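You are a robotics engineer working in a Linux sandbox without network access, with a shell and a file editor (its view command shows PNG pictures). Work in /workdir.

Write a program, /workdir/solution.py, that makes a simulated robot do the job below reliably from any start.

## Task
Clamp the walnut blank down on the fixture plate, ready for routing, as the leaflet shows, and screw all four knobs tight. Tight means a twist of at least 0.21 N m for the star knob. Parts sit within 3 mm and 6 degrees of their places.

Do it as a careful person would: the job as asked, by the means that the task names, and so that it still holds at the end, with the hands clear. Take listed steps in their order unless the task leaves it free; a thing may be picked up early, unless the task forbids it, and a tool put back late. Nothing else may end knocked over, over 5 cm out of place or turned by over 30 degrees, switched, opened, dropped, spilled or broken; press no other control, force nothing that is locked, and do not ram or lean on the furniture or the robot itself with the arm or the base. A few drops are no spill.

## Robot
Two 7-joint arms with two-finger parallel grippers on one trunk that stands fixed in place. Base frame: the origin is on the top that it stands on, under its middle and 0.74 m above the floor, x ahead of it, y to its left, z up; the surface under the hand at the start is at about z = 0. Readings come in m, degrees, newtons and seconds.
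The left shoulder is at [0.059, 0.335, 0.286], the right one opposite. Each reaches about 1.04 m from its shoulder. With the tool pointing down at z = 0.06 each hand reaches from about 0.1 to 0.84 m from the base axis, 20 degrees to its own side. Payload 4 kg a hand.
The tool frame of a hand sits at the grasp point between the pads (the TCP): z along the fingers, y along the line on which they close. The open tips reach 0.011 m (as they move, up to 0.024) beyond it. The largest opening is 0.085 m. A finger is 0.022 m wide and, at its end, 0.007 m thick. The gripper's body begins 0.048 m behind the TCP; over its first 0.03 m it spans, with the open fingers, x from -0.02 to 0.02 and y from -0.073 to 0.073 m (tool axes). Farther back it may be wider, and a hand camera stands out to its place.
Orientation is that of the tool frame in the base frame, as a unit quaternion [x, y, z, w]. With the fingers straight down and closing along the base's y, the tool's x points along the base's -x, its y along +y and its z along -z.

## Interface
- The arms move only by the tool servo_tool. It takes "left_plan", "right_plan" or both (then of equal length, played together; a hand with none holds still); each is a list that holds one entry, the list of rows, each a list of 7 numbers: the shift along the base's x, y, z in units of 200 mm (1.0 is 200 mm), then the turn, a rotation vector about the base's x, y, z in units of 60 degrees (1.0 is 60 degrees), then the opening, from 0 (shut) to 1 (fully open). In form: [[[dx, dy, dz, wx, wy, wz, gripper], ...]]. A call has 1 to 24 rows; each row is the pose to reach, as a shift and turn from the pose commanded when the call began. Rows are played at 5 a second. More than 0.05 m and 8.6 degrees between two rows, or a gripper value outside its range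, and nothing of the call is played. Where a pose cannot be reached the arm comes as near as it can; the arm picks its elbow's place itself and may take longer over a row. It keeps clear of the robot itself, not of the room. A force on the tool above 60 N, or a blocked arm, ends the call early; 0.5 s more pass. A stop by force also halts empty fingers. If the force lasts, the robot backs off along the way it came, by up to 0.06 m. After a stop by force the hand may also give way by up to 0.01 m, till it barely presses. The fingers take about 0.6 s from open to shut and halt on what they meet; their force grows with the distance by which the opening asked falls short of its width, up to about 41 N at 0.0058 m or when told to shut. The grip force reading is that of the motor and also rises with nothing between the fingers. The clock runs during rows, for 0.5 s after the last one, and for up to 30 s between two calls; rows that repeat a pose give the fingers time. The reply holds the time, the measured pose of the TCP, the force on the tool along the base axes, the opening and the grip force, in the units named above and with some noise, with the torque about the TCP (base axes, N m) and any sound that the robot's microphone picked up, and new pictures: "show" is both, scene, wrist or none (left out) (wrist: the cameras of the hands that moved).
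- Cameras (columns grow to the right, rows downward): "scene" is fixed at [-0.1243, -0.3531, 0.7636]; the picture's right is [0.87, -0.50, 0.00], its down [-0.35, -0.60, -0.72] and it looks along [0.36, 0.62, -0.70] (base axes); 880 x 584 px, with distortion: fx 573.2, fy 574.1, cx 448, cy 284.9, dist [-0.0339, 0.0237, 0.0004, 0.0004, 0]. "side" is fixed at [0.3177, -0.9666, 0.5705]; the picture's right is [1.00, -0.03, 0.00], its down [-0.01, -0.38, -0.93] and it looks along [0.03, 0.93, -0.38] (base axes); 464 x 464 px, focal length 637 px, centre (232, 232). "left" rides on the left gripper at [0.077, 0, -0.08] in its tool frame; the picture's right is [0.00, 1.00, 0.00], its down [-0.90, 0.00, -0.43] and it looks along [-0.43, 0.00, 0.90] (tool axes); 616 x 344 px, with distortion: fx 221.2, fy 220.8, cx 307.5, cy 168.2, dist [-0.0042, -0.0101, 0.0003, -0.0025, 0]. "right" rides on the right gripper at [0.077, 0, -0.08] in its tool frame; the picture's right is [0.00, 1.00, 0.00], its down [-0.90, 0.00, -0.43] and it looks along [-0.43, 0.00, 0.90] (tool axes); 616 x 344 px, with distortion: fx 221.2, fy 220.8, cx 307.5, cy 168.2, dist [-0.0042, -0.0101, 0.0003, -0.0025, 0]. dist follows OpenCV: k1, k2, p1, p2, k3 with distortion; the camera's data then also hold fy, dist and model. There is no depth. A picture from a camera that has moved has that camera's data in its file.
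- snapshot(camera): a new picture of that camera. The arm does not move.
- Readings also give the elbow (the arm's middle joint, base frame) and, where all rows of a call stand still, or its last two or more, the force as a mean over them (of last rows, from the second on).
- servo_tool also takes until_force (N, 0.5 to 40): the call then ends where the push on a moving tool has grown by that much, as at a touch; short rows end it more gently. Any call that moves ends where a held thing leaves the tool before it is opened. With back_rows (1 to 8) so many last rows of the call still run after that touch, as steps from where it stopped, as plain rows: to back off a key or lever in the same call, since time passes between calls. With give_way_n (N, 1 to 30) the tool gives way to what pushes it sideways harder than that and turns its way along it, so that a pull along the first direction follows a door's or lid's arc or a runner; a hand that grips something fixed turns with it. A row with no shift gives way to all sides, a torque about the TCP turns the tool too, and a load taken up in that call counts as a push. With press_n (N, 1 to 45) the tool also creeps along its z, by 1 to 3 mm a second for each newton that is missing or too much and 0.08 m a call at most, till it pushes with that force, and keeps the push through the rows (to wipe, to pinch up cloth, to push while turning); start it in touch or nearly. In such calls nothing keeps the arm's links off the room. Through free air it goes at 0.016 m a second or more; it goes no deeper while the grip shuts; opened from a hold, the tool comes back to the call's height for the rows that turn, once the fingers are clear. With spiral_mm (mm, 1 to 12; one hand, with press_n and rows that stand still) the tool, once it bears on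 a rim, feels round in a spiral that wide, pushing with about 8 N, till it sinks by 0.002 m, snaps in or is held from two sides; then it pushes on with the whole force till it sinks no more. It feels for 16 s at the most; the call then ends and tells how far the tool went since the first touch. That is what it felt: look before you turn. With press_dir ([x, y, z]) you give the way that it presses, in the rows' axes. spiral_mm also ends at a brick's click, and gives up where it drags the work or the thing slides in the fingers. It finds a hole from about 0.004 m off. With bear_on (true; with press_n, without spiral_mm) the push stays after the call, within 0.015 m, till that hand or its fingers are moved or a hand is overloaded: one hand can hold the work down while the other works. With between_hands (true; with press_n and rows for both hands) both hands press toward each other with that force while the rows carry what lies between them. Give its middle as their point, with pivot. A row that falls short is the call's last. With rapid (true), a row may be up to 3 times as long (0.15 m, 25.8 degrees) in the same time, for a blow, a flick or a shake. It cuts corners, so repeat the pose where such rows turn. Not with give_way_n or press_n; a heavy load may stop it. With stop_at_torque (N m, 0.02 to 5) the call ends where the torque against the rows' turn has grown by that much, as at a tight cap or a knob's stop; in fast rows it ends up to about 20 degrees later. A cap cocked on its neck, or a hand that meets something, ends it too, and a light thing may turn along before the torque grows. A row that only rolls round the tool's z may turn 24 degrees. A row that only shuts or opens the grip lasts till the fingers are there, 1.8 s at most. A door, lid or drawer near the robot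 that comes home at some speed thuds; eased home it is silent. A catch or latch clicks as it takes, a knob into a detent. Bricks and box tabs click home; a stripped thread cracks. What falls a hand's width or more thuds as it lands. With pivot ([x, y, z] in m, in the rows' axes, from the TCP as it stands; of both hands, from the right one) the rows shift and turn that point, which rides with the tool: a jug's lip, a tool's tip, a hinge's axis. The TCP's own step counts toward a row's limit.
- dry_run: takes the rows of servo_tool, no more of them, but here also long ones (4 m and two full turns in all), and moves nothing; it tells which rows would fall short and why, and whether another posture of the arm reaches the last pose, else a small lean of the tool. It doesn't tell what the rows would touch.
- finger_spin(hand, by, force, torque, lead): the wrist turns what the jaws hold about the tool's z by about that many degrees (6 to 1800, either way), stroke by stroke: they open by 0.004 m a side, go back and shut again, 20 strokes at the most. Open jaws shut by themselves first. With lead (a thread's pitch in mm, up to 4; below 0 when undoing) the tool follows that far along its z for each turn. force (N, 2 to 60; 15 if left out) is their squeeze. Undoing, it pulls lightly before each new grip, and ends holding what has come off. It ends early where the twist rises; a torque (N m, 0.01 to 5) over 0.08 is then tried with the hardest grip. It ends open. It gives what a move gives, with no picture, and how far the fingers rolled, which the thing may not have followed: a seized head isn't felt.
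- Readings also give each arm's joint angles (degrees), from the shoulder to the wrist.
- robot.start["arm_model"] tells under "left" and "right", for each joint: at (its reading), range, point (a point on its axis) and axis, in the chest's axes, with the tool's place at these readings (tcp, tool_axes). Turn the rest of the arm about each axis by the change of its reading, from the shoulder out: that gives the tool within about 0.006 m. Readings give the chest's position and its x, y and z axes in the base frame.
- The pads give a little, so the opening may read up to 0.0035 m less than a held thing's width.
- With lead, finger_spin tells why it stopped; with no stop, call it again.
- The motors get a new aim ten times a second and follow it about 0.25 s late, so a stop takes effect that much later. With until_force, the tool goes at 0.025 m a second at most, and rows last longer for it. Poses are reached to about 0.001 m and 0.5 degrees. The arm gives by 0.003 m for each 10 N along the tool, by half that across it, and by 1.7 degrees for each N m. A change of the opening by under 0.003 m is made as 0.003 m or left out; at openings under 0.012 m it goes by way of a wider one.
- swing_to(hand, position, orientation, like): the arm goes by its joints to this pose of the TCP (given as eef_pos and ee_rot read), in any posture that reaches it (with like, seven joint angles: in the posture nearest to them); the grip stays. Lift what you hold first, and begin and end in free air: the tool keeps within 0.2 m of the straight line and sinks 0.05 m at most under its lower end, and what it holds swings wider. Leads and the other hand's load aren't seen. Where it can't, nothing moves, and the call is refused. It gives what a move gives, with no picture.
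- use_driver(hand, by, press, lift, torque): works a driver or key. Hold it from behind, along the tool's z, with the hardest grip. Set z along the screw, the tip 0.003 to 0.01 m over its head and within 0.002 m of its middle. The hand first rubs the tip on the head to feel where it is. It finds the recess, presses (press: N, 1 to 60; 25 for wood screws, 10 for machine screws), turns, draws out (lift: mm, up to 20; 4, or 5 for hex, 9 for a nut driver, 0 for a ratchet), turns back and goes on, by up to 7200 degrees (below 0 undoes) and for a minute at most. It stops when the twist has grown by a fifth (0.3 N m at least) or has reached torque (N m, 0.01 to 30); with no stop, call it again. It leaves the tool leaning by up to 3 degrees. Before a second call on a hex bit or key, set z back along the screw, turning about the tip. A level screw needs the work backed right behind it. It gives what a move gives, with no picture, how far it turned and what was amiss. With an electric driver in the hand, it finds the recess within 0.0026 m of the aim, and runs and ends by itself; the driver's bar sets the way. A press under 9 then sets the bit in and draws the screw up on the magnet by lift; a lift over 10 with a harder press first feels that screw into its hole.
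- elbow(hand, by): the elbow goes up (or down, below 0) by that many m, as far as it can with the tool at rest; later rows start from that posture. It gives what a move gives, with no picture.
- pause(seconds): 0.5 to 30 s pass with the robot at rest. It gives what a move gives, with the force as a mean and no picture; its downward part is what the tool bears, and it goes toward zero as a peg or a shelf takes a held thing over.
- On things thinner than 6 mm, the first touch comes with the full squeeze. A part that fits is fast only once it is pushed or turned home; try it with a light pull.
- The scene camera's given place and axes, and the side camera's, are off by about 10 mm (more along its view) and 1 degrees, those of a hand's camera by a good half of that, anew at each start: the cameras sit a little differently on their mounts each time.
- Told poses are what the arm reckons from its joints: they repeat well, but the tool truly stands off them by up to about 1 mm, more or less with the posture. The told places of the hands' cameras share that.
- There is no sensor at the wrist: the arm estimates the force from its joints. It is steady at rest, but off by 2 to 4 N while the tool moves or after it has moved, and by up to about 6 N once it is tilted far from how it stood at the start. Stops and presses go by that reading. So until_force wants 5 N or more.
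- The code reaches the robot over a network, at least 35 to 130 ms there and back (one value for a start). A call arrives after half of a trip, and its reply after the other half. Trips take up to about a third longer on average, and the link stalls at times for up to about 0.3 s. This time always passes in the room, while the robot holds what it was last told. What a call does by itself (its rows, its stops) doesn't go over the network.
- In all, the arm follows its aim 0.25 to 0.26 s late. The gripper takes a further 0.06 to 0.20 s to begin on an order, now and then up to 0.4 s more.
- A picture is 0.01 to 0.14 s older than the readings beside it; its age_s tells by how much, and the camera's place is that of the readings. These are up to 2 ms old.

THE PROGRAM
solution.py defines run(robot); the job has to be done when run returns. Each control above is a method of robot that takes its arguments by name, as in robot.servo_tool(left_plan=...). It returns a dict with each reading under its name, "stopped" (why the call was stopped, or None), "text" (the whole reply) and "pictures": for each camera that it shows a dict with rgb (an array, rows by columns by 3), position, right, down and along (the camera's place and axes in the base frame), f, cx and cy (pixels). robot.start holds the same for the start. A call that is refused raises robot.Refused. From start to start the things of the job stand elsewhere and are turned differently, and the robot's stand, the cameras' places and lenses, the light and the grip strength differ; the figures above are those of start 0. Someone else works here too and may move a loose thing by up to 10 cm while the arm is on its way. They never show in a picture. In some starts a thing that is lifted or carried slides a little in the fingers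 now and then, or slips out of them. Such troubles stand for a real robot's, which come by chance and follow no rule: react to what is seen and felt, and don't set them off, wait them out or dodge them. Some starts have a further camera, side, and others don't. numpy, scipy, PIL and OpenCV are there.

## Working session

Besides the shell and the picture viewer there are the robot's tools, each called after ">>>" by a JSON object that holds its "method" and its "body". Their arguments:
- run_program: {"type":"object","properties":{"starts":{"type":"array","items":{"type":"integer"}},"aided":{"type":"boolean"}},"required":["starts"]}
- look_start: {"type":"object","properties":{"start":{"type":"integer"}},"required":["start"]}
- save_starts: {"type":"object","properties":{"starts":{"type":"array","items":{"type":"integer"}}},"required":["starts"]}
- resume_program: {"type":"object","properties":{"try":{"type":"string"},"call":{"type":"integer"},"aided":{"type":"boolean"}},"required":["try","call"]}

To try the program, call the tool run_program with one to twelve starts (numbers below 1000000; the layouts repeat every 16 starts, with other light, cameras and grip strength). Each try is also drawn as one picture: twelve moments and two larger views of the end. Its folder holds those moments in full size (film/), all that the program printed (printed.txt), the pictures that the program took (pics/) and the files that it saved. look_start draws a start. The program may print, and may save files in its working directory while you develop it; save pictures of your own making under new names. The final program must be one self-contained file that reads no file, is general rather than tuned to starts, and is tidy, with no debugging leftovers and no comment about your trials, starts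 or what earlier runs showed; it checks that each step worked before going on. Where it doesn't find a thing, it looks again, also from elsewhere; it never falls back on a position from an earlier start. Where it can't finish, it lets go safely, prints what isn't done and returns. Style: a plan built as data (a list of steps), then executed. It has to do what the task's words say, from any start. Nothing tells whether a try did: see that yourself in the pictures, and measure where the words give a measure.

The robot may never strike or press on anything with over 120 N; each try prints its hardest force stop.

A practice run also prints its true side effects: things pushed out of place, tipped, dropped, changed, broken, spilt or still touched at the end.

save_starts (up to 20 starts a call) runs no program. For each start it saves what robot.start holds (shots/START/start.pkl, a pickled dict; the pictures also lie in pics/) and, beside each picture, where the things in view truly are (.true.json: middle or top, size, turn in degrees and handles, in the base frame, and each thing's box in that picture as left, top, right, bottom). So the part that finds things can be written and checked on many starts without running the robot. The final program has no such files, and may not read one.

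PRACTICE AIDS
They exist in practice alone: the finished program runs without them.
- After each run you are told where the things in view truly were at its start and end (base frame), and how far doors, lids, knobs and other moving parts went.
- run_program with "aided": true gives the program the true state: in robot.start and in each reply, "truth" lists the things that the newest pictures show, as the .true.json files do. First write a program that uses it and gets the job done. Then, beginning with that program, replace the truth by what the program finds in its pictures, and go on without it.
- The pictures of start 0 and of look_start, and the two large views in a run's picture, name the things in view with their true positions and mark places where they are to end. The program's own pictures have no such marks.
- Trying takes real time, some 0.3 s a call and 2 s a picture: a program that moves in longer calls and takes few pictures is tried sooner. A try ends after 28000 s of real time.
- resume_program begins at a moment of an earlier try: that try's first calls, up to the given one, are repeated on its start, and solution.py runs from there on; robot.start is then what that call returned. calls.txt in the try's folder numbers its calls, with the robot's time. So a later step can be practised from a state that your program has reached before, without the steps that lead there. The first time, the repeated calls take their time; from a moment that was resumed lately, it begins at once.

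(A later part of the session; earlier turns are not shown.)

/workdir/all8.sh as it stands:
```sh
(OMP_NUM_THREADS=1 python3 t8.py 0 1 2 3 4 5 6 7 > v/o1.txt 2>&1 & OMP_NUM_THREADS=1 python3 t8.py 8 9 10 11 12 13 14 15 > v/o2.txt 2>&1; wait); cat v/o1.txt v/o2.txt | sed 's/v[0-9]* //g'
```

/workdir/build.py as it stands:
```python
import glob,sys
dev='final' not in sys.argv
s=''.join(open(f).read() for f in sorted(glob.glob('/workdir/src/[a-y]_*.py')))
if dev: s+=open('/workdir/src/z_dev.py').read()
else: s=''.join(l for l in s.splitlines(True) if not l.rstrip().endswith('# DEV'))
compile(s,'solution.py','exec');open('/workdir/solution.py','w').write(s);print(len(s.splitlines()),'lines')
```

```bash
cd /workdir; cat src/j_job.py
```

```text
# ---------------------------------------------------------------- the job

ATTEMPTS = 16       # moves for one part, counting those that only turn it over
THREAD = 1.25 * MM
TWIST = 0.45        # N m, well over what counts as tight, since the arm only estimates it


@dataclass
class Load:
    """A part in the fingers."""
    thing: Thing
    hold: Hold
    grip: np.ndarray    # the part's pose in the tool's frame

    def __post_init__(self):
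        """The pads square and centre what they close on."""
        planned = inverse(self.hold.tool(np.eye(4)))
        off = difference(np.eye(4), self.grip @ inverse(planned))
        self.grip = nudged(np.eye(4), off * [1, 0, 1, 0, 1, 0]) @ planned

    def hold_as(self, hold):
        """Relabel the part by one of its symmetries, so that it is held as in hold."""
        self.grip, self.hold = self.grip @ self.hold.symmetry @ inverse(hold.symmetry), hold

    def points(self):
        return carry(self.grip, np.vstack([self.thing.shape.points[::4], self.thing.shape.corners]))

    def measure(self, view):
        """Take the grip from what the view shows of the part."""
        shape, start = self.thing.looks()
        start = search(shape, start, view, 0.004, [0])[1]
        seen = fit(shape, start, [view], spread(2, 1, 0.5, 0.2, 1.5, 0.5), view.tool, (), (3, 2, 1.5))
        note("   in hand", seen.support, difference(self.thing.pose, seen.pose) * [1e3, 1e3, 1e3, 57, 57, 57])  # DEV
        if seen.support > 0.5:
            self.thing.appear_at(seen.pose)
            self.grip = inverse(view.tool) @ self.thing.pose


class Job:
    """The actions that the plan's steps name."""

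    def __init__(self, robot):
        self.arms = Arms(robot)
        self.bench = Bench([chain.shoulder[:2] for chain in self.arms.chains.values()])
        self.views = [self.arms.view(hand) for hand in HANDS]
        self.planner = Planner(self.arms, self.bench, {view.hand: inverse(view.tool) @ view.told for view in self.views})
        self.active, self.load = "left", None

    # -- getting about

    def straighten(self, hand, beyond=40 * DEG):
        """Swing back an arm whose elbow has drifted from the upright posture that the planner reckons with."""
        arms = self.arms
        if np.abs(arms.joints(hand) - arms.upright(hand))[:3].max() > beyond:
            rise = self.planner.rise_to_swing(hand, self.load)
            note("   straighten", hand, np.degrees(arms.joints(hand)), rise, arms.reading["t"])  # DEV
            if rise is not None:
                with contextlib.suppress(Trouble):
                    arms.travel(hand, [raised(arms.tool(hand), rise)], 0.025)
                with contextlib.suppress(Trouble):
                    arms.swing(hand, arms.tool(hand))
            note("   straightened", np.degrees(arms.joints(hand)), arms.reading["t"])  # DEV

    def go(self, hand, goal, look=True):
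        """Take the hand and its load to goal, feeling the way near clutter. Returns a picture from there."""
        arms = self.arms
        for tries_left in (4, 3, 2, 1, 0):
            try:
                free, close = self.planner.route(hand, goal, self.load)
                halt, stride = self.planner.halt_to_swing(hand, free + close), 0.025 if self.load else 0.04
                if halt is not None:
                    note("   halt", halt, len(free))  # DEV
                    arms.travel(hand, free[:halt + 1], stride)
                    raise OutOfReach(f"the {hand} elbow is in the way")
                arms.travel(hand, free, stride, rest=1, look=look and not close)
                if close and arms.move(hand, close, 0.004, rest=1, look=look, until_force=10):
                    self.planner.avoid(hand, goal, 60)
                    arms.move(hand, [raised(arms.tool(hand), 0.04)], 0.015)
                    raise Trouble(f"something is in the way of the {hand} hand")
                return arms.view(hand) if look else None
            except OutOfReach:
                if not tries_left:
                    self.planner.avoid(hand, goal, 20)
                    raise
                self.straighten(hand, 0.0)

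    def park(self, hand):
        if flat_distance(self.arms.tool(hand), self.planner.parks[hand]) > 0.01:
            self.go(hand, self.planner.parks[hand], look=False)
            self.straighten(hand, 25 * DEG)

    def take_turn(self, hand):
        self.park(HANDS[hand == "left"])
        self.active = hand
        self.straighten(hand)

    def look_at(self, spot, distance, hands=HANDS, earlier=(), slant=0.0):
        """A picture of the spot by whichever of the hands gets the better one, or None."""
        for _ in range(3):
            choices = [(hand, *self.planner.vantage(hand, spot, distance, earlier, slant)) for hand in hands]
            hand, tool, cost = min(choices, key=lambda choice: choice[2] + 3 * (choice[0] != self.active))
            note("  vantage", hand, tool[:3, 3] * 1000, cost)  # DEV
            if np.isfinite(cost):
                self.take_turn(hand)
                self.arms.opening[hand] = OPEN
                with contextlib.suppress(Trouble):
                    return self.go(hand, tool)
            earlier, distance = [*earlier, tool], distance + 0.04
        return None

    # -- finding things

    def find_plate(self):
        arms, bench = self.arms, self.bench
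        for hand, side in (("right", -1), ("left", 1)):
            arms.swing(hand, pose((0.3, side * 0.36, 0.36), pointing_down(np.pi, 15 * DEG)))
            self.views.append(arms.look(hand))
        bench.plate = find_plate(self.views)
        for hand, x, y in (("left", 0.3, 0.1), ("left", 0.3, 0.42), ("right", 0.3, -0.1), ("right", 0.3, -0.42)):
            if bench.plate is None:
                self.views.append(arms.look(hand, [pose((x, y, 0.34), pointing_down(np.pi, 15 * DEG))]))
                bench.plate = find_plate(self.views[-1:])
        if bench.plate is None:
            raise Trouble("the fixture plate is not in sight")
        bench.plates = dict.fromkeys(HANDS, bench.plate)
        bench.map_room(self.views)
        self.planner.choose_parks()

    def survey(self, hand):
        """Calibrate the hand's camera on the plate, then look over that hand's side of the bench."""
        bench, views, sightings, doubt = self.bench, [], [], np.inf
        for distance in (0.3, 0.27, 0.3, 0.26, 0.34, 0.3):
            view = self.look_at(raised(bench.plate, PLATE_TOP * MM)[:3, 3], distance, [hand], [v.tool for v in views])
            if view is None:
                continue
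            views.append(view)
            seen = sight_plate(view, bench.plate, 0.03, np.arange(-2, 3, 2) * DEG)
            note("  sighting", seen.support, seen.visible, seen.pose[:3, 3] * 1000)  # DEV
            if seen.support > 0.65 and seen.visible > 0.45:
                sightings.append((view.told, seen))
                mount, bench.plates[hand], doubt = calibrate(sightings, bench.plate)
                note("  calibrated", hand, mount * [1e3, 1e3, 1e3, 57, 57, 57], bench.plates[hand][:3, 3] * 1000, yaw_of(bench.plates[hand]), doubt * 1000)  # DEV
            if len(sightings) >= 4 and doubt < 0.6 * MM:
                break
        if doubt > 2 * MM:
            raise Trouble(f"the {hand} camera gets no good view of the plate")
        self.arms.mounts[hand], bench.plate = mount, bench.plates["left"]
        for x, y in ((0.1, 0.3), (-0.15, 0.3), (-0.2, 0.0), (-0.15, -0.3), (0.0, -0.45), (0.15, -0.33)):
            spot = bench.plates[hand][:3, 3] + [x, y, 0]
            view = self.look_at(spot, 0.37, [hand]) if (spot[1] > 0.05) == (hand == "left") else None
            if view:
                views.append(view)
        self.views += views

    def find_parts(self):
        bench = self.bench
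        bench.map_room(self.views)
        for kind in ("strap", "knob", "blank", "pin", "block"):
            bench.find(kind, self.views)
        bench.map_clutter(self.views)
        for kind in filter(bench.missing, COUNTS):
            self.look_for(kind)
            bench.map_clutter(self.views)
        self.views.clear()

    def look_for(self, kind):
        """Look for the missing parts of that kind from three sides: where one was lost, then all round the plate."""
        bench = self.bench
        spots, bench.lost[kind] = bench.lost[kind] * 2, []
        spots += [bench.plate[:3, 3] + [x, y, 0] for y in (0.3, -0.3, 0.0) for x in (-0.15, 0.12)]
        for spot in spots:
            for _ in range(2 * bench.missing(kind)):
                views = []
                for distance, slant in ((0.24, 0), (0.22, 40 * DEG), (0.22, 40 * DEG)):
                    views += filter(None, [self.look_at(spot, distance, HANDS, [view.tool for view in views], slant)])
                thing = None if bench.find_in_slot(kind, views, spot) else bench.stray(kind, views, spot)
                if thing and np.linalg.norm((thing.middle - spot)[:2]) < 0.06:
                    bench.things.append(thing)
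                if not bench.missing(kind):
                    return
                if thing is None:
                    break
                spot = thing.middle
        raise Lost(f"a {kind} is not in sight")

    # -- handling parts

    def assemble(self, kind, number):
        """Move parts of that kind until so many are seated, and try again where that goes wrong."""
        bench = self.bench
        for attempts_left in range(ATTEMPTS, -1, -1):
            for missing in filter(bench.missing, COUNTS):
                self.look_for(missing)
            if COUNTS[kind] - len(bench.loose(kind)) >= number:
                return
            try:
                if attempts_left:
                    self.advance(kind)
            except Trouble as trouble:
                note(" TROUBLE", trouble)  # DEV
                print(f"Trying again: {trouble}.")
                self.empty_hand()
        raise Trouble(f"a {kind} would not go to its place")

    def advance(self, kind):
        """Make the best next move for a part of that kind. Where there is none, have them looked at afresh."""
        move = self.planner.next_move(kind, self.active)
        if move is None:
            for thing in self.bench.loose(kind):
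                self.bench.forget(thing, thing.middle)
            raise Trouble(f"no hand can bring a {kind} to its place")
        if isinstance(move, Slide):
            note(" move slide", kind, move.hand, move.thing.middle * 1000, move.shift * 1000, move.cost, move.tool[:3, 2])  # DEV
            return self.slide(move)
        note(" move", move.thing.kind, move.take.hand, move.thing.middle * 1000, "->", (move.goal.pose if isinstance(move.goal, Slot) else move.goal)[:3, 3] * 1000, "cost %.1f" % move.cost, "lean", [round(np.degrees(np.arccos(-t[2, 2]))) for t in [move.take.tool(move.thing.pose)]], move.take.grasp.width * 1000, move.take.opening * 1000, "" if isinstance(move.goal, Slot) else "to tilt %.0f" % np.degrees(np.arccos(np.clip(move.goal[2, 2], -1, 1))))  # DEV
        if not self.pick(move.thing, move.take):
            return self.fasten(*self.bench.slot_round(move.thing))
        if isinstance(move.goal, Slot):
            return self.fasten(move.goal, self.seat(move.leave, move.goal))
        return self.set_down(move.leave, move.goal)

    def hover(self, thing, hold):
        """Look at the part from just above it. Returns the tool's pose for the grasp."""
        arms, bench, hand, before = self.arms, self.bench, hold.hand, thing.pose
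        self.take_turn(hand)
        if arms.gap(hand) > hold.opening + 3 * MM:
            arms.set_opening(hand, hold.opening)
        arms.opening[hand] = hold.opening
        view = self.go(hand, raised(hold.tool(before), HOVER))
        if not bench.refit(thing, view):
            bench.forget(thing, thing.middle)
            raise Trouble(f"the {thing.kind} is no longer where it was")
        if np.linalg.norm(difference(before, thing.pose)[3:]) > 20 * DEG:
            raise Trouble(f"the {thing.kind} lies another way round")
        if bench.follow_moves(view, thing):
            raise Trouble("a part nearby has been moved")
        tool = hold.tool(thing.pose)
        if not arms.can_reach(hand, tool):
            self.planner.avoid(hand, tool, 60)
            raise Trouble(f"the {hand} arm cannot get to the {thing.kind} that way")
        return tool

    def pick(self, thing, hold):
        """Take the part and lift it a little. Returns whether it came along, which a knob on its thread does not."""
        arms, hand, tool = self.arms, hold.hand, self.hover(thing, hold)
        arms.travel(hand, [raised(tool, HOVER), raised(tool, 0.05)], 0.02)
        arms.move(hand, [tool], 0.005, rest=1, until_force=10)
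        note("   at grasp", difference(tool, arms.tool(hand)) * [1e3, 1e3, 1e3, 57, 57, 57])  # DEV
        if np.linalg.norm(arms.tool(hand)[:3, 3] - tool[:3, 3]) < 2.5 * MM:
            arms.set_opening(hand, 0.0)
            note("   gap", arms.gap(hand) * 1000, hold.grasp.width * 1000)  # DEV
            if -4.5 * MM < arms.gap(hand) - hold.grasp.width < 3.5 * MM:
                self.load, arms.held = Load(thing, hold, inverse(arms.tool(hand)) @ thing.pose), arms.gap(hand)
                return not arms.move(hand, [raised(arms.tool(hand), 0.018)], 0.005, until_force=16)
            arms.set_opening(hand, hold.opening)
        before, view = thing.pose, arms.look(hand, [raised(arms.tool(hand), HOVER)], 0.02)
        if not self.bench.refit(thing, view):
            self.bench.forget(thing, thing.middle)
            raise Trouble(f"the {thing.kind} was moved")
        if flat_distance(before, thing.pose) < 3 * MM:
            self.planner.avoid(hand, tool)
        raise Trouble(f"the fingers did not get round the {thing.kind}")

    def bring_over(self, goal, height):
        """Carry the part to that height over goal, and see whether it has slid down in the fingers."""
        load = self.load
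        view = self.go(self.active, raised(goal @ inverse(load.grip), height))
        load.thing.pose = view.tool @ load.grip
        slide = best_shift(*load.thing.looks(), view, UP, -0.014, 0.002, self.bench.solids(load.thing))
        note("   slide", load.thing.kind, slide * 1000)  # DEV
        if slide < -1.5 * MM:
            load.thing.pose = raised(load.thing.pose, slide)
            load.grip = inverse(view.tool) @ load.thing.pose
        return view

    def seat(self, hold, slot):
        """Put the held part into the slot. Returns the part's pose there."""
        arms, bench, load, hand = self.arms, self.bench, self.load, self.active
        load.hold_as(hold)
        for attempt in range(3):
            view = self.bring_over(bench.plates[hand] @ slot.pose, slot.entry + 0.016)
            if attempt:
                load.measure(view)
            goal = bench.aim(slot, view, 1.0 if attempt else 0.5)
            tool = goal @ inverse(load.grip)
            above = raised(tool, slot.entry + 0.005)
            arms.travel(hand, [raised(above, 0.005), above], 0.005)
            arms.settle(hand, above)
            if self.start_thread(tool) if slot.kind == "knob" else self.insert(tool, 3 + attempt):
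                return goal
            arms.travel(hand, [raised(arms.tool(hand), 0.012 + max(tool[2, 3] - arms.tool(hand)[2, 3], 0))], 0.005)
        self.planner.avoid(hand, tool)
        raise Trouble(f"the {slot.kind} does not go home")

    def fasten(self, slot, goal):
        """Screw the part down if it is a knob, let go of it and make sure that it sits at goal."""
        load = self.load
        tight = slot.kind != "knob" or self.screw(goal @ inverse(load.grip))
        view = self.release(goal)
        if not (self.sits(load.thing, view) and tight):
            self.bench.forget(load.thing, goal[:3, 3])
            raise Trouble(f"the {slot.kind} does not sit as it should")
        slot.thing = load.thing

    def lower(self, tool, force):
        """Go down to the pose or till the part touches. Returns how far above the pose that is."""
        self.arms.move(self.active, [raised(tool, -0.0015)], 0.0025, until_force=force)
        note("   down", difference(tool, self.arms.tool(self.active)) * [1e3, 1e3, 1e3, 57, 57, 57], self.arms.reading["stopped"] and "touched")  # DEV
        return self.arms.tool(self.active)[2, 3] - tool[2, 3]

    def insert(self, tool, spiral):
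        """Lower the part, and feel round in a spiral where it bears on a rim. Returns whether it went in."""
        arms, short, before = self.arms, self.lower(tool, 9), np.inf
        while 2.5 * MM < short < before - 3 * MM:
            arms.play(self.active, [arms.tool(self.active)] * 4, press_n=10, spiral_mm=spiral, press_dir=[0, 0, -1])
            short, before = arms.tool(self.active)[2, 3] - tool[2, 3], short
            note("   spiral", difference(tool, arms.tool(self.active)) * [1e3, 1e3, 1e3, 57, 57, 57], arms.reading["stopped"])  # DEV
        return abs(short) < 3.5 * MM and flat_distance(arms.tool(self.active), tool) < 7 * MM

    def start_thread(self, tool):
        """Set the knob on its stud and give it a first turn. Returns whether it then withstands a light pull."""
        arms, hand = self.arms, self.active
        self.lower(tool, 8)
        start = arms.tool(hand)
        rolls = [start @ flat_pose(0, 0, 0, degrees * DEG) for degrees in (0, 0, *range(15, 151, 15))]
        arms.play(hand, rolls, press_n=5, press_dir=[0, 0, -1])
        turned = arms.tool(hand)
        withstood = arms.move(hand, [raised(turned, 0.016)], 0.0015, until_force=12)
        note("   pull", (turned - tool)[:3, 3] * 1000, (arms.tool(hand) - turned)[:3, 3] * 1000, arms.reading[hand + "_ft_force"])  # DEV
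        return bool(withstood)

    def screw(self, tool):
        """Turn the knob down the stud. Returns whether it bore the twist twice running."""
        arms, hand, bore = self.arms, self.active, False
        arms.held, height = None, arms.tool(hand)[2, 3] - tool[2, 3]
        for _ in range(8):
            stopped = arms.call("finger_spin", hand=hand, by=1800, lead=THREAD / MM, torque=TWIST, force=20)
            rolled = abs(arms.reading["fingers rolled"]) / 360
            arms.opening[hand], height = max(arms.gap(hand), 0.044), max(height - rolled * THREAD, 0.0)
            note("   spin", (arms.tool(hand)[:3, 3] - tool[:3, 3]) * 1000, arms.reading["t"], arms.reading["fingers rolled"], arms.reading["strokes"], arms.gap(hand) * 1000)  # DEV
            bore_before, bore = bore, "torque asked for" in (stopped or "")
            if bore and bore_before and rolled < 0.1:
                return True
            if stopped and not bore:
                arms.set_opening(hand, arms.opening[hand])
                arms.travel(hand, [raised(arms.tool(hand), 0.045)], 0.015)
                self.straighten(hand, 0.0)
                self.go(hand, raised(tool, height + 0.03), look=False)
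                arms.move(hand, [raised(tool, height)], 0.004, until_force=8)
        return False

    def slide(self, way):
        """Draw a part along under the shut fingertips."""
        arms, hand, thing = self.arms, way.hand, way.thing
        self.take_turn(hand)
        self.planner.avoid(hand, way.tool, 15)
        arms.set_opening(hand, 0.0)
        self.go(hand, raised(way.tool, 0.03), look=False)
        arms.move(hand, [raised(way.tool, -0.004)], 0.004, until_force=7)
        note("   slide touch", (arms.tool(hand) - way.tool)[:3, 3] * 1000)  # DEV
        if arms.tool(hand)[2, 3] - way.tool[2, 3] < 0.008:
            arms.move(hand, [shifted(arms.tool(hand), way.shift)], 0.005, press_n=7, press_dir=[0, 0, -1])
            thing.pose = shifted(thing.pose, way.shift)
        if not self.bench.refit(thing, arms.look(hand, [raised(arms.tool(hand), HOVER)], 0.02)):
            self.bench.forget(thing, thing.middle)

    def set_down(self, hold, goal):
        """Stand the held part on the bench."""
        load = self.load
        load.hold_as(hold)
        self.bring_over(goal, 0.02)
        tool = goal @ inverse(load.grip)
        self.arms.travel(self.active, [raised(tool, 0.01)], 0.005)
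        self.lower(tool, 7)
        view, load.thing.leaning = self.release(goal), False
        if not (at_rest(load.thing) and self.bench.refit(load.thing, view)):
            self.bench.forget(load.thing, goal[:3, 3])

    def release(self, goal):
        """Let go of the part at goal, draw back and take a picture."""
        arms, hand, load = self.arms, self.active, self.load
        arms.held, self.load, load.thing.pose = None, None, goal
        arms.set_opening(hand, max(load.hold.opening, arms.opening[hand]))
        return arms.look(hand, [raised(arms.tool(hand), 0.055)], 0.015)

    def sits(self, thing, view):
        """Whether the part is in its place, by that view or else by a second one from elsewhere."""
        if self.bench.shows(thing, view):
            return True
        view = self.look_at(thing.middle, 0.2, [self.active], [view.tool])
        return view is not None and self.bench.shows(thing, view)

    def empty_hand(self):
        """After a mishap: stand what is held on a free spot, or else on what lies below, and open the fingers."""
        arms, hand = self.arms, self.active
        if self.load and arms.held:
            with contextlib.suppress(Trouble):
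                self.set_down(*self.planner.resting_place(self.load.thing, self.load.hold))
        if self.load:
            tool, thing, holding = arms.tool(hand), self.load.thing, arms.held
            self.load = arms.held = None
            self.bench.forget(thing, tool[:3, 3])
            if holding:
                arms.move(hand, [raised(tool, 0.03 - tool[2, 3])], 0.005, until_force=7)
                arms.set_opening(hand, arms.gap(hand) + 0.012)
                arms.move(hand, [raised(tool, 0.03)], 0.015)

    def inspect(self):
        """Make sure from above that every part is still in its place."""
        doubted, tools = [slot.thing for slot in self.bench.slots], []
        for distance in (0.22, 0.22, 0.26):
            view = self.look_at(raised(self.bench.plate, 0.05)[:3, 3], distance, earlier=tools) if doubted else None
            if view:
                tools.append(view.tool)
                doubted = [thing for thing in doubted if not self.bench.shows(thing, view)]
        if doubted:
            raise Trouble(f"a {doubted[0].kind} does not show in its place")

    def withdraw(self):
        """Let go of whatever is held and take both hands away from the work."""
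        with contextlib.suppress(Trouble):
            self.empty_hand()
        for hand in (self.active, HANDS[self.active == "left"]):
            if hand in self.planner.parks:
                with contextlib.suppress(Trouble):
                    self.park(hand)


PLAN = ([("find the fixture plate", Job.find_plate, ())]
        + [(f"survey the bench with the {hand} hand", Job.survey, (hand,)) for hand in HANDS]
        + [("find the parts", Job.find_parts, ())]
        + [(f"fit {kind} {number} of {count}", Job.assemble, (kind, number))
           for kind, count in COUNTS.items() for number in range(1, count + 1)]
        + [("check the finished work", Job.inspect, ())])


def run(robot):
    job = Job(robot)
    for number, (words, action, arguments) in enumerate(PLAN):
        note("STEP", words, job.arms.reading["t"]); checkpoint(job, number)  # DEV
        try:
            action(job, *arguments)
        except Trouble as trouble:
            print(f"Stopped: {trouble}. Not done: {', '.join(step[0] for step in PLAN[number:])}.")
            break
    else:
        print("The blank is clamped and all four knobs are tight.")
    job.withdraw()
```

```bash
cd /workdir; cp -r src v/src_bak3; python3 build.py; cat t8.py; time bash all8.sh
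```

```text
2342 lines
from dev import *
class Fake:
    class Refused(Exception): pass
    def __init__(s): s.start=dict(_st0)
_st0=pickle.load(open('shots/0/start.pkl','rb'))
def setup(s):
    job=Job(Fake());b=job.bench;px,py=PLATES[s]
    b.plate=flat_pose(px,py);b.plates=dict.fromkeys(HANDS,b.plate);b.walls=np.array([px+0.375,py+0.725])
    L={0:([.615,.255],-90),14:([.624,.4985],-87.3)}.get(s)
    for f in glob.glob(f'shots/{s}/pics/*.true.json')+glob.glob(f'shots/{s+32}/pics/*.true.json'):
        for t in json.load(open(f))['things']:
            if t['name']=='fixture leaflet': L=(t['centre'][:2],t['yaw'])
    b.leaflet=Thing('leaflet',flat_pose(*L[0],0,(L[1]+90)*DEG)@flat_pose(-0.0965,0))
    b.things=[Thing(k,p) for k,p in truth(s)]
    pins=[t.pose for t in b.things if t.kind=='pin']
    if len(pins)==2: b.holder=Thing('holder',flat_pose(*((pins[0]+pins[1])/2)[:2,3],0,np.pi/2))
    g=b.clutter.grid;P=g.points(0)[...,:2]-[px,py]
    for c,r,h in (((0.08,-0.448),0.04,0.14),((-0.07,-0.45),0.054,0.025)):
        for k,z in enumerate(Clutter.LEVELS):
            if z<h: b.clutter.votes[k][np.linalg.norm(P-c,axis=2)<r]=[0,2]
    job.planner.choose_parks()
    def at(h,T):
        q=job.arms.chains[h].solve(T)[0][0];r=job.arms.reading
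        r[h+'_eef_pos']=T[:3,3];r[h+'_ee_rot']=Rotation.from_matrix(T[:3,:3]).as_quat();r[h+'_joint angles']=np.degrees(q)
    for h in HANDS: at(h,job.planner.parks[h])
    return job,at
def lean(T): return round(np.degrees(np.arccos(min(1,-T[2,2]))))
if __name__=='__main__':
  for s in map(int,sys.argv[1:]):
    job,at=setup(s);b=job.bench;pl=job.planner;out=[];t0=time.time();rows=0
    def go(h,T,*a):
        global rows
        o=HANDS[h=='left']
        if flat_distance(job.arms.tool(o),pl.parks[o])>0.01: go2(o,pl.parks[o])
        job.active=h;return go2(h,T,*a)
    def go2(h,T,*a):
        global rows
        p=sum(pl.route(h,T,*a),[]);rows+=len(spaced([job.arms.tool(h)]+p,0.04,7.8*DEG));at(h,T);return max(x[2,3] for x in p)
    try:
      for h in HANDS:
        E=[]
        for d in (0.3,0.28,0.3):
            T,c=pl.vantage(h,b.plate[:3,3]+[0,0,.024],d,E);E.append(T);out.append('v%.0f'%c)
            if np.isfinite(c): go(h,T)
      for kind in COUNTS:
        out.append('| '+kind+('?%d'%b.missing(kind) if b.missing(kind) else ''))
        while b.loose(kind):
            m=pl.next_move(kind,job.active)
            if isinstance(m,Slide):
                out.append('slide%s%.0f/%d°%s'%(m.hand[0].upper(),m.cost,lean(m.tool),(m.shift[:2]*1e3).round()));m.thing.pose=shifted(m.thing.pose,m.shift);continue
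            h=m.take.hand;T=m.take.tool(m.thing.pose)
            job.arms.opening[h]=m.take.opening;job.arms.reading[h+'_finger_gap']=m.take.opening
            go(h,raised(T,HOVER));sl=isinstance(m.goal,Slot);G=b.plate@m.goal.pose if sl else m.goal;T2=m.leave.tool(G)
            at(h,raised(T,0.018));job.arms.opening[h]=0;job.arms.reading[h+'_finger_gap']=m.take.grasp.width
            L=Load(m.thing,m.take,inverse(T)@m.thing.pose);L.hold_as(m.leave)
            z=go(h,raised(T2,0.014+(m.goal.entry if sl else 0)),L)
            m.thing.pose=G;at(h,raised(T2,0.05))
            if sl: m.goal.thing=m.thing
            out.append('%s%.0f%s%s%s'%(h[0].upper(),m.cost,'' if sl else '>',('/%d°'%lean(T) if lean(T) else ''),'w' if m.take.grasp.width>0.07 else '')+('^%.0f'%(z*100) if z>0.18 else ''))
    except Trouble as e: out.append(str(e))
    print(s,' '.join(out),'rows',rows,'%.0fs'%(time.time()-t0),'%dMB'%(__import__('resource').getrusage(0).ru_maxrss/1024),flush=True)
Still running in the background as job /tmp/bash_jobs.1000/7f9b62ae35aa (pid 29560).
```

```bash
cat /tmp/bash_jobs.1000/7f9b62ae35aa/stdout | tail -16; cat /tmp/bash_jobs.1000/7f9b62ae35aa/stderr
```

```text
0 | pin L5/15° L3/15° | blank L5/15° | block L2 L2 L3/15° L6/15° | strap L3 L5 L11 L25>/15° R5 | knob R0 R1 R3 R17>/15° R2 rows 595 131s 249MB
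1 | pin R0 R2 | blank R4/15° | block R1 R2 L8/30°^22 R11/15° | strap L5 L3 L5 L6/15° | knob L1 L3 R5 R6^25 rows 667 75s 249MB
2 | pin R0 R2 | blank R2 | block R0 R1 R3^26 L8/15°^23 | strap L3 L3 R8/15° R11/30° | knob L2 L0 L16>/15° R2 R21>/30° R0 rows 689 118s 249MB
3 | pin R0 R2 | blank L5 | block L2 R3 R2 L9/30° | strap L2 L3 R8/15° R16/15° | knob L2 L0 L1 L20>/30° R2 rows 695 83s 249MB
4 | pin R0 R2 | blank R2 | block R0 R1 L3^18 L3/15° | strap L6/15° L6/15° L6 R10/15° | knob L2 L1 L1 L3 rows 542 71s 249MB
5 | pin R0 R2 | blank R2 | block R0 R2 R3 R6/15° | strap L4 L4 L18w L24/15°w | knob L3 R8 R7^22 R24>/30° R1 rows 624 92s 249MB
6 | pin R0 R2 | blank R20 | block R0 R3 R4/15° L5/15° | strap L3 L3 L8/15° L13/30° | knob L0 L1 R5^22 R6 rows 530 74s 249MB
7 | pin R0 R3/15° | blank L7/15° | block R3 R1 R3/15° R13 | strap L4 L4 L7/15° L9/15° | knob L0 L0 L0 L2 rows 637 75s 249MB
8 | pin R0 R2 | blank R4 | block R0 R3 R5/15° R5 | strap L5 L10 R10 L15/15° | knob L0 L1 R8 L17>/15° R2 rows 694 95s 213MB
9 | pin R0 R3/15° | blank R1 | block R1 R2 R4/15° L5 | strap L3 L4 L4 L9 | knob L0 L1 R2 R3 rows 527 75s 226MB
10 | pin R1 R3/15° | blank R4 | block R1 L2 R7 L14/38° | strap L3 R10/15° R21w slideR23/30°[-43.  25.] R8/15° | knob L2 L10 L15>/15°^30 L0 L18>/30° L0 rows 671 136s 235MB
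11 | pin R0 R2 | blank R2 | block R1 R2 L6/15° L8/30° | strap L2 R8/15° R6/15° L19/30° | knob L0 L0 R23>/30° R0 L29>/45°^29 R2 rows 791 106s 235MB
12 | pin R1 R3/15° | blank R3 | block R1 L4 L3/15° R9/15° | strap R5 R7/15° L10 L16/30° | knob L0 L1 L1 R7^19 rows 583 69s 235MB
13 | pin L5/15° L3/15° | blank L5/15° | block L1^20 R2 L6/15° L7 | strap L3 R5 R3 R6 | knob R0 R0 R0 L2 rows 619 69s 235MB
14 | pin L3 L3/15° | blank L5/15° | block L1 L1 L3/15° L5/15° | strap L3 L9/15° L13/30° R31>/15° L8/15° | knob L1 L2 L5 L21>/15° L3 rows 597 122s 251MB
15 | pin R0 R2 | blank R2 | block R1 R1 L3 R8/15° | strap R3^20 L5 L4 L11/30°^19 | knob L1 L3 R23>/30° R0 R120^19 rows 681 158s 259MB

real	13m50.612s
user	25m20.034s
sys	0m9.308s
```

>>> {"method": "run_program", "body": {"starts": [159,150,154,158], "aided": true}}

```text
start 159: the program ran to its end; ended at 1338 s after 315 calls; force stops 0; side effects: none; picture: runs/025_start159/film.png
truly, at the start (base frame, m): locating pin middle [0.21, 0.186, 0.029], turned -90.0 degrees; locating pin middle [0.21, 0.134, 0.029], turned -90.0 degrees; walnut blank middle [0.416, 0.267, 0.01], turned 113.0 degrees; heel block middle [0.266, 0.269, 0.017], turned -117.0 degrees; strap clamp middle [0.208, -0.344, 0.006], turned 44.0 degrees; heel block middle [0.156, -0.141, 0.017], turned 101.0 degrees; strap clamp middle [0.506, -0.399, 0.006], turned 9.0 degrees; heel block middle [0.288, 0.156, 0.017], turned -103.0 degrees; strap clamp middle [0.158, -0.209, 0.006], turned -58.0 degrees; heel block middle [0.115, 0.227, 0.017], turned 94.0 degrees; strap clamp middle [0.362, -0.408, 0.006], turned 163.0 degrees; star knob middle [0.405, -0.276, 0.014], turned -68.0 degrees; star knob middle [0.335, -0.324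, 0.014], turned -175.0 degrees; star knob middle [0.42, -0.504, 0.014], turned 107.0 degrees; star knob middle [0.109, -0.419, 0.014], turned 157.0 degrees; fixture leaflet middle [0.551, -0.078, 0.133], turned -88.0 degrees
truly, at the end (base frame, m): locating pin middle [0.32, -0.214, 0.035], turned -136.0 degrees; locating pin middle [0.32, -0.046, 0.035], turned -113.0 degrees; walnut blank middle [0.32, -0.129, 0.034], turned 90.0 degrees; heel block middle [0.24, -0.175, 0.033], turned -90.0 degrees; strap clamp middle [0.267, -0.085, 0.049], turned 90.0 degrees; heel block middle [0.24, -0.085, 0.033], turned 91.0 degrees; strap clamp middle [0.373, -0.085, 0.049], turned -90.0 degrees; heel block middle [0.4, -0.084, 0.033], turned 90.0 degrees; strap clamp middle [0.374, -0.175, 0.049], turned -90.0 degrees; heel block middle [0.4, -0.175, 0.033], turned 90.0 degrees; strap clamp middle [0.266, -0.175, 0.049], turned 89.0 degrees; star knob middle [0.272, -0.085, 0.068], turned 16.0 degrees; star knob middle [0.368, -0.175, 0.068], turned -97.0 degrees; star knob middle [0.368, -0.085, 0.068], turned 110.0 degrees; star knob middle [0.272, -0.175, 0.068], turned -39.0 degrees; pale stave middle [0.213, -0.695, 0.067], turned -180.0 degrees
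The blank is clamped and all four knobs are tight.
real 1733 cpu 115 sim 1338

start 150: the program ran to its end; ended at 1268 s after 294 calls; force stops 0; side effects: none; picture: runs/025_start150/film.png
truly, at the start (base frame, m): locating pin middle [0.21, 0.286, 0.029], turned -90.0 degrees; locating pin middle [0.21, 0.234, 0.029], turned -90.0 degrees; walnut blank middle [0.172, 0.024, 0.01], turned -88.0 degrees; heel block middle [0.44, 0.383, 0.017], turned -90.0 degrees; strap clamp middle [0.138, -0.249, 0.006], turned -124.0 degrees; heel block middle [0.234, 0.338, 0.017], turned 75.0 degrees; strap clamp middle [0.229, -0.312, 0.006], turned 1.0 degrees; heel block middle [0.308, 0.257, 0.017], turned -54.0 degrees; strap clamp middle [0.352, -0.371, 0.006], turned -22.0 degrees; heel block middle [0.34, 0.324, 0.017], turned 5.0 degrees; strap clamp middle [0.432, -0.268, 0.006], turned -169.0 degrees; star knob middle [0.177, -0.154, 0.014], turned 6.0 degrees; star knob middle [0.256, -0.2, 0.014], turned -119.0 degrees; star knob middle [0.537, -0.289, 0.014], turned 36.0 degrees; star knob middle [0.416, -0.369, 0.014], turned -3.0 degrees; fixture leaflet middle [0.565, -0.009, 0.133], turned -90.0 degrees
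truly, at the end (base frame, m): locating pin middle [0.32, -0.114, 0.035], turned -113.0 degrees; locating pin middle [0.32, 0.054, 0.035], turned -113.0 degrees; walnut blank middle [0.32, -0.03, 0.034], turned 90.0 degrees; heel block middle [0.4, 0.015, 0.033], turned -90.0 degrees; strap clamp middle [0.267, 0.014, 0.049], turned 90.0 degrees; heel block middle [0.24, 0.015, 0.033], turned 90.0 degrees; strap clamp middle [0.266, -0.075, 0.049], turned 90.0 degrees; heel block middle [0.4, -0.075, 0.033], turned -90.0 degrees; strap clamp middle [0.374, -0.075, 0.049], turned -90.0 degrees; heel block middle [0.24, -0.075, 0.033], turned 90.0 degrees; strap clamp middle [0.374, 0.015, 0.049], turned -90.0 degrees; star knob middle [0.272, -0.075, 0.068], turned 24.0 degrees; star knob middle [0.368, 0.015, 0.068], turned -25.0 degrees; star knob middle [0.272, 0.015, 0.068], turned 24.0 degrees; star knob middle [0.368, -0.075, 0.068], turned 127.0 degrees; pale stave middle [0.213, -0.595, 0.067], turned -180.0 degrees
Trying again: the fingers did not get round the blank.
Trying again: the strap was moved.
The blank is clamped and all four knobs are tight.
real 1631 cpu 113 sim 1268

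start 154: the program ran to its end; ended at 1604 s after 392 calls; force stops 0; side effects: none; picture: runs/025_start154/film.png
truly, at the start (base frame, m): locating pin middle [0.21, 0.186, 0.029], turned -90.0 degrees; locating pin middle [0.21, 0.134, 0.029], turned -90.0 degrees; walnut blank middle [0.36, 0.056, 0.01], turned -7.0 degrees; heel block middle [0.129, 0.265, 0.017], turned -4.0 degrees; strap clamp middle [0.287, -0.326, 0.006], turned -17.0 degrees; heel block middle [0.507, 0.229, 0.017], turned -131.0 degrees; strap clamp middle [0.251, -0.481, 0.006], turned 118.0 degrees; heel block middle [0.416, 0.237, 0.017], turned 55.0 degrees; strap clamp middle [0.369, -0.497, 0.006], turned -89.0 degrees; heel block middle [0.261, 0.157, 0.017], turned 170.0 degrees; strap clamp middle [0.444, -0.063, 0.006], turned -11.0 degrees; star knob middle [0.347, -0.414, 0.014], turned 113.0 degrees; star knob middle [0.144, -0.141, 0.014], turned 168.0 degrees; star knob middle [0.229, -0.396, 0.014], turned -167.0 degrees; star knob middle [0.445, -0.192, 0.014], turned -104.0 degrees; fixture leaflet middle [0.584, -0.13, 0.133], turned -90.0 degrees
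truly, at the end (base frame, m): locating pin middle [0.32, -0.214, 0.035], turned -158.0 degrees; locating pin middle [0.32, -0.046, 0.035], turned -113.0 degrees; walnut blank middle [0.321, -0.13, 0.034], turned 90.0 degrees; heel block middle [0.24, -0.175, 0.033], turned -91.0 degrees; strap clamp middle [0.266, -0.085, 0.049], turned 90.0 degrees; heel block middle [0.4, -0.175, 0.033], turned -90.0 degrees; strap clamp middle [0.266, -0.175, 0.049], turned 90.0 degrees; heel block middle [0.4, -0.085, 0.033], turned -90.0 degrees; strap clamp middle [0.374, -0.085, 0.049], turned -90.0 degrees; heel block middle [0.24, -0.085, 0.033], turned 90.0 degrees; strap clamp middle [0.374, -0.175, 0.049], turned -89.0 degrees; star knob middle [0.272, -0.175, 0.068], turned -38.0 degrees; star knob middle [0.368, -0.175, 0.068], turned -97.0 degrees; star knob middle [0.368, -0.085, 0.068], turned -42.0 degrees; star knob middle [0.272, -0.085, 0.068], turned 84.0 degrees; pale stave middle [0.213, -0.695, 0.067], turned -180.0 degrees
Trying again: the strap was moved.
Trying again: the strap was moved.
Trying again: the part slipped out of the fingers.
The blank is clamped and all four knobs are tight.
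real 2055 cpu 236 sim 1604

start 158: the program ran to its end; ended at 1337 s after 316 calls; force stops 0; side effects: none; picture: runs/025_start158/film.png
truly, at the start (base frame, m): locating pin middle [0.26, 0.736, 0.029], turned -90.0 degrees; locating pin middle [0.26, 0.684, 0.029], turned -90.0 degrees; walnut blank middle [0.395, 0.603, 0.01], turned 180.0 degrees; heel block middle [0.065, 0.655, 0.017], turned -97.0 degrees; strap clamp middle [0.083, 0.15, 0.006], turned 51.0 degrees; heel block middle [0.318, 0.725, 0.017], turned 105.0 degrees; strap clamp middle [0.118, 0.24, 0.006], turned 50.0 degrees; heel block middle [0.219, 0.594, 0.017], turned -89.0 degrees; strap clamp middle [0.172, 0.386, 0.006], turned -158.0 degrees; heel block middle [0.344, 0.804, 0.017], turned -103.0 degrees; strap clamp middle [0.544, 0.178, 0.006], turned -111.0 degrees; star knob middle [0.323, 0.263, 0.014], turned -100.0 degrees; star knob middle [0.359, 0.208, 0.014], turned 147.0 degrees; star knob middle [0.374, 0.115, 0.014], turned 4.0 degrees; star knob middle [0.461, 0.192, 0.014], turned -16.0 degrees; steel liner middle [0.45, -0.028, 0.064], turned -90.0 degrees
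truly, at the end (base frame, m): locating pin middle [0.37, 0.504, 0.035], turned -135.0 degrees; locating pin middle [0.37, 0.336, 0.035], turned -158.0 degrees; walnut blank middle [0.37, 0.421, 0.034], turned -90.0 degrees; heel block middle [0.29, 0.375, 0.033], turned 90.0 degrees; strap clamp middle [0.317, 0.375, 0.049], turned 90.0 degrees; heel block middle [0.45, 0.465, 0.033], turned 90.0 degrees; strap clamp middle [0.316, 0.465, 0.049], turned 90.0 degrees; heel block middle [0.29, 0.465, 0.033], turned -90.0 degrees; strap clamp middle [0.424, 0.375, 0.049], turned -90.0 degrees; heel block middle [0.45, 0.375, 0.033], turned -90.0 degrees; strap clamp middle [0.424, 0.465, 0.049], turned -90.0 degrees; star knob middle [0.322, 0.375, 0.068], turned 39.0 degrees; star knob middle [0.322, 0.465, 0.068], turned -130.0 degrees; star knob middle [0.418, 0.375, 0.068], turned 73.0 degrees; star knob middle [0.418, 0.465, 0.068], turned 89.0 degrees; long divider middle [-0.125, 0.72, 0.052], turned 90.0 degrees
Trying again: the part slipped out of the fingers.
Trying again: the part slipped out of the fingers.
The blank is clamped and all four knobs are tight.
real 1787 cpu 144 sim 1337
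```

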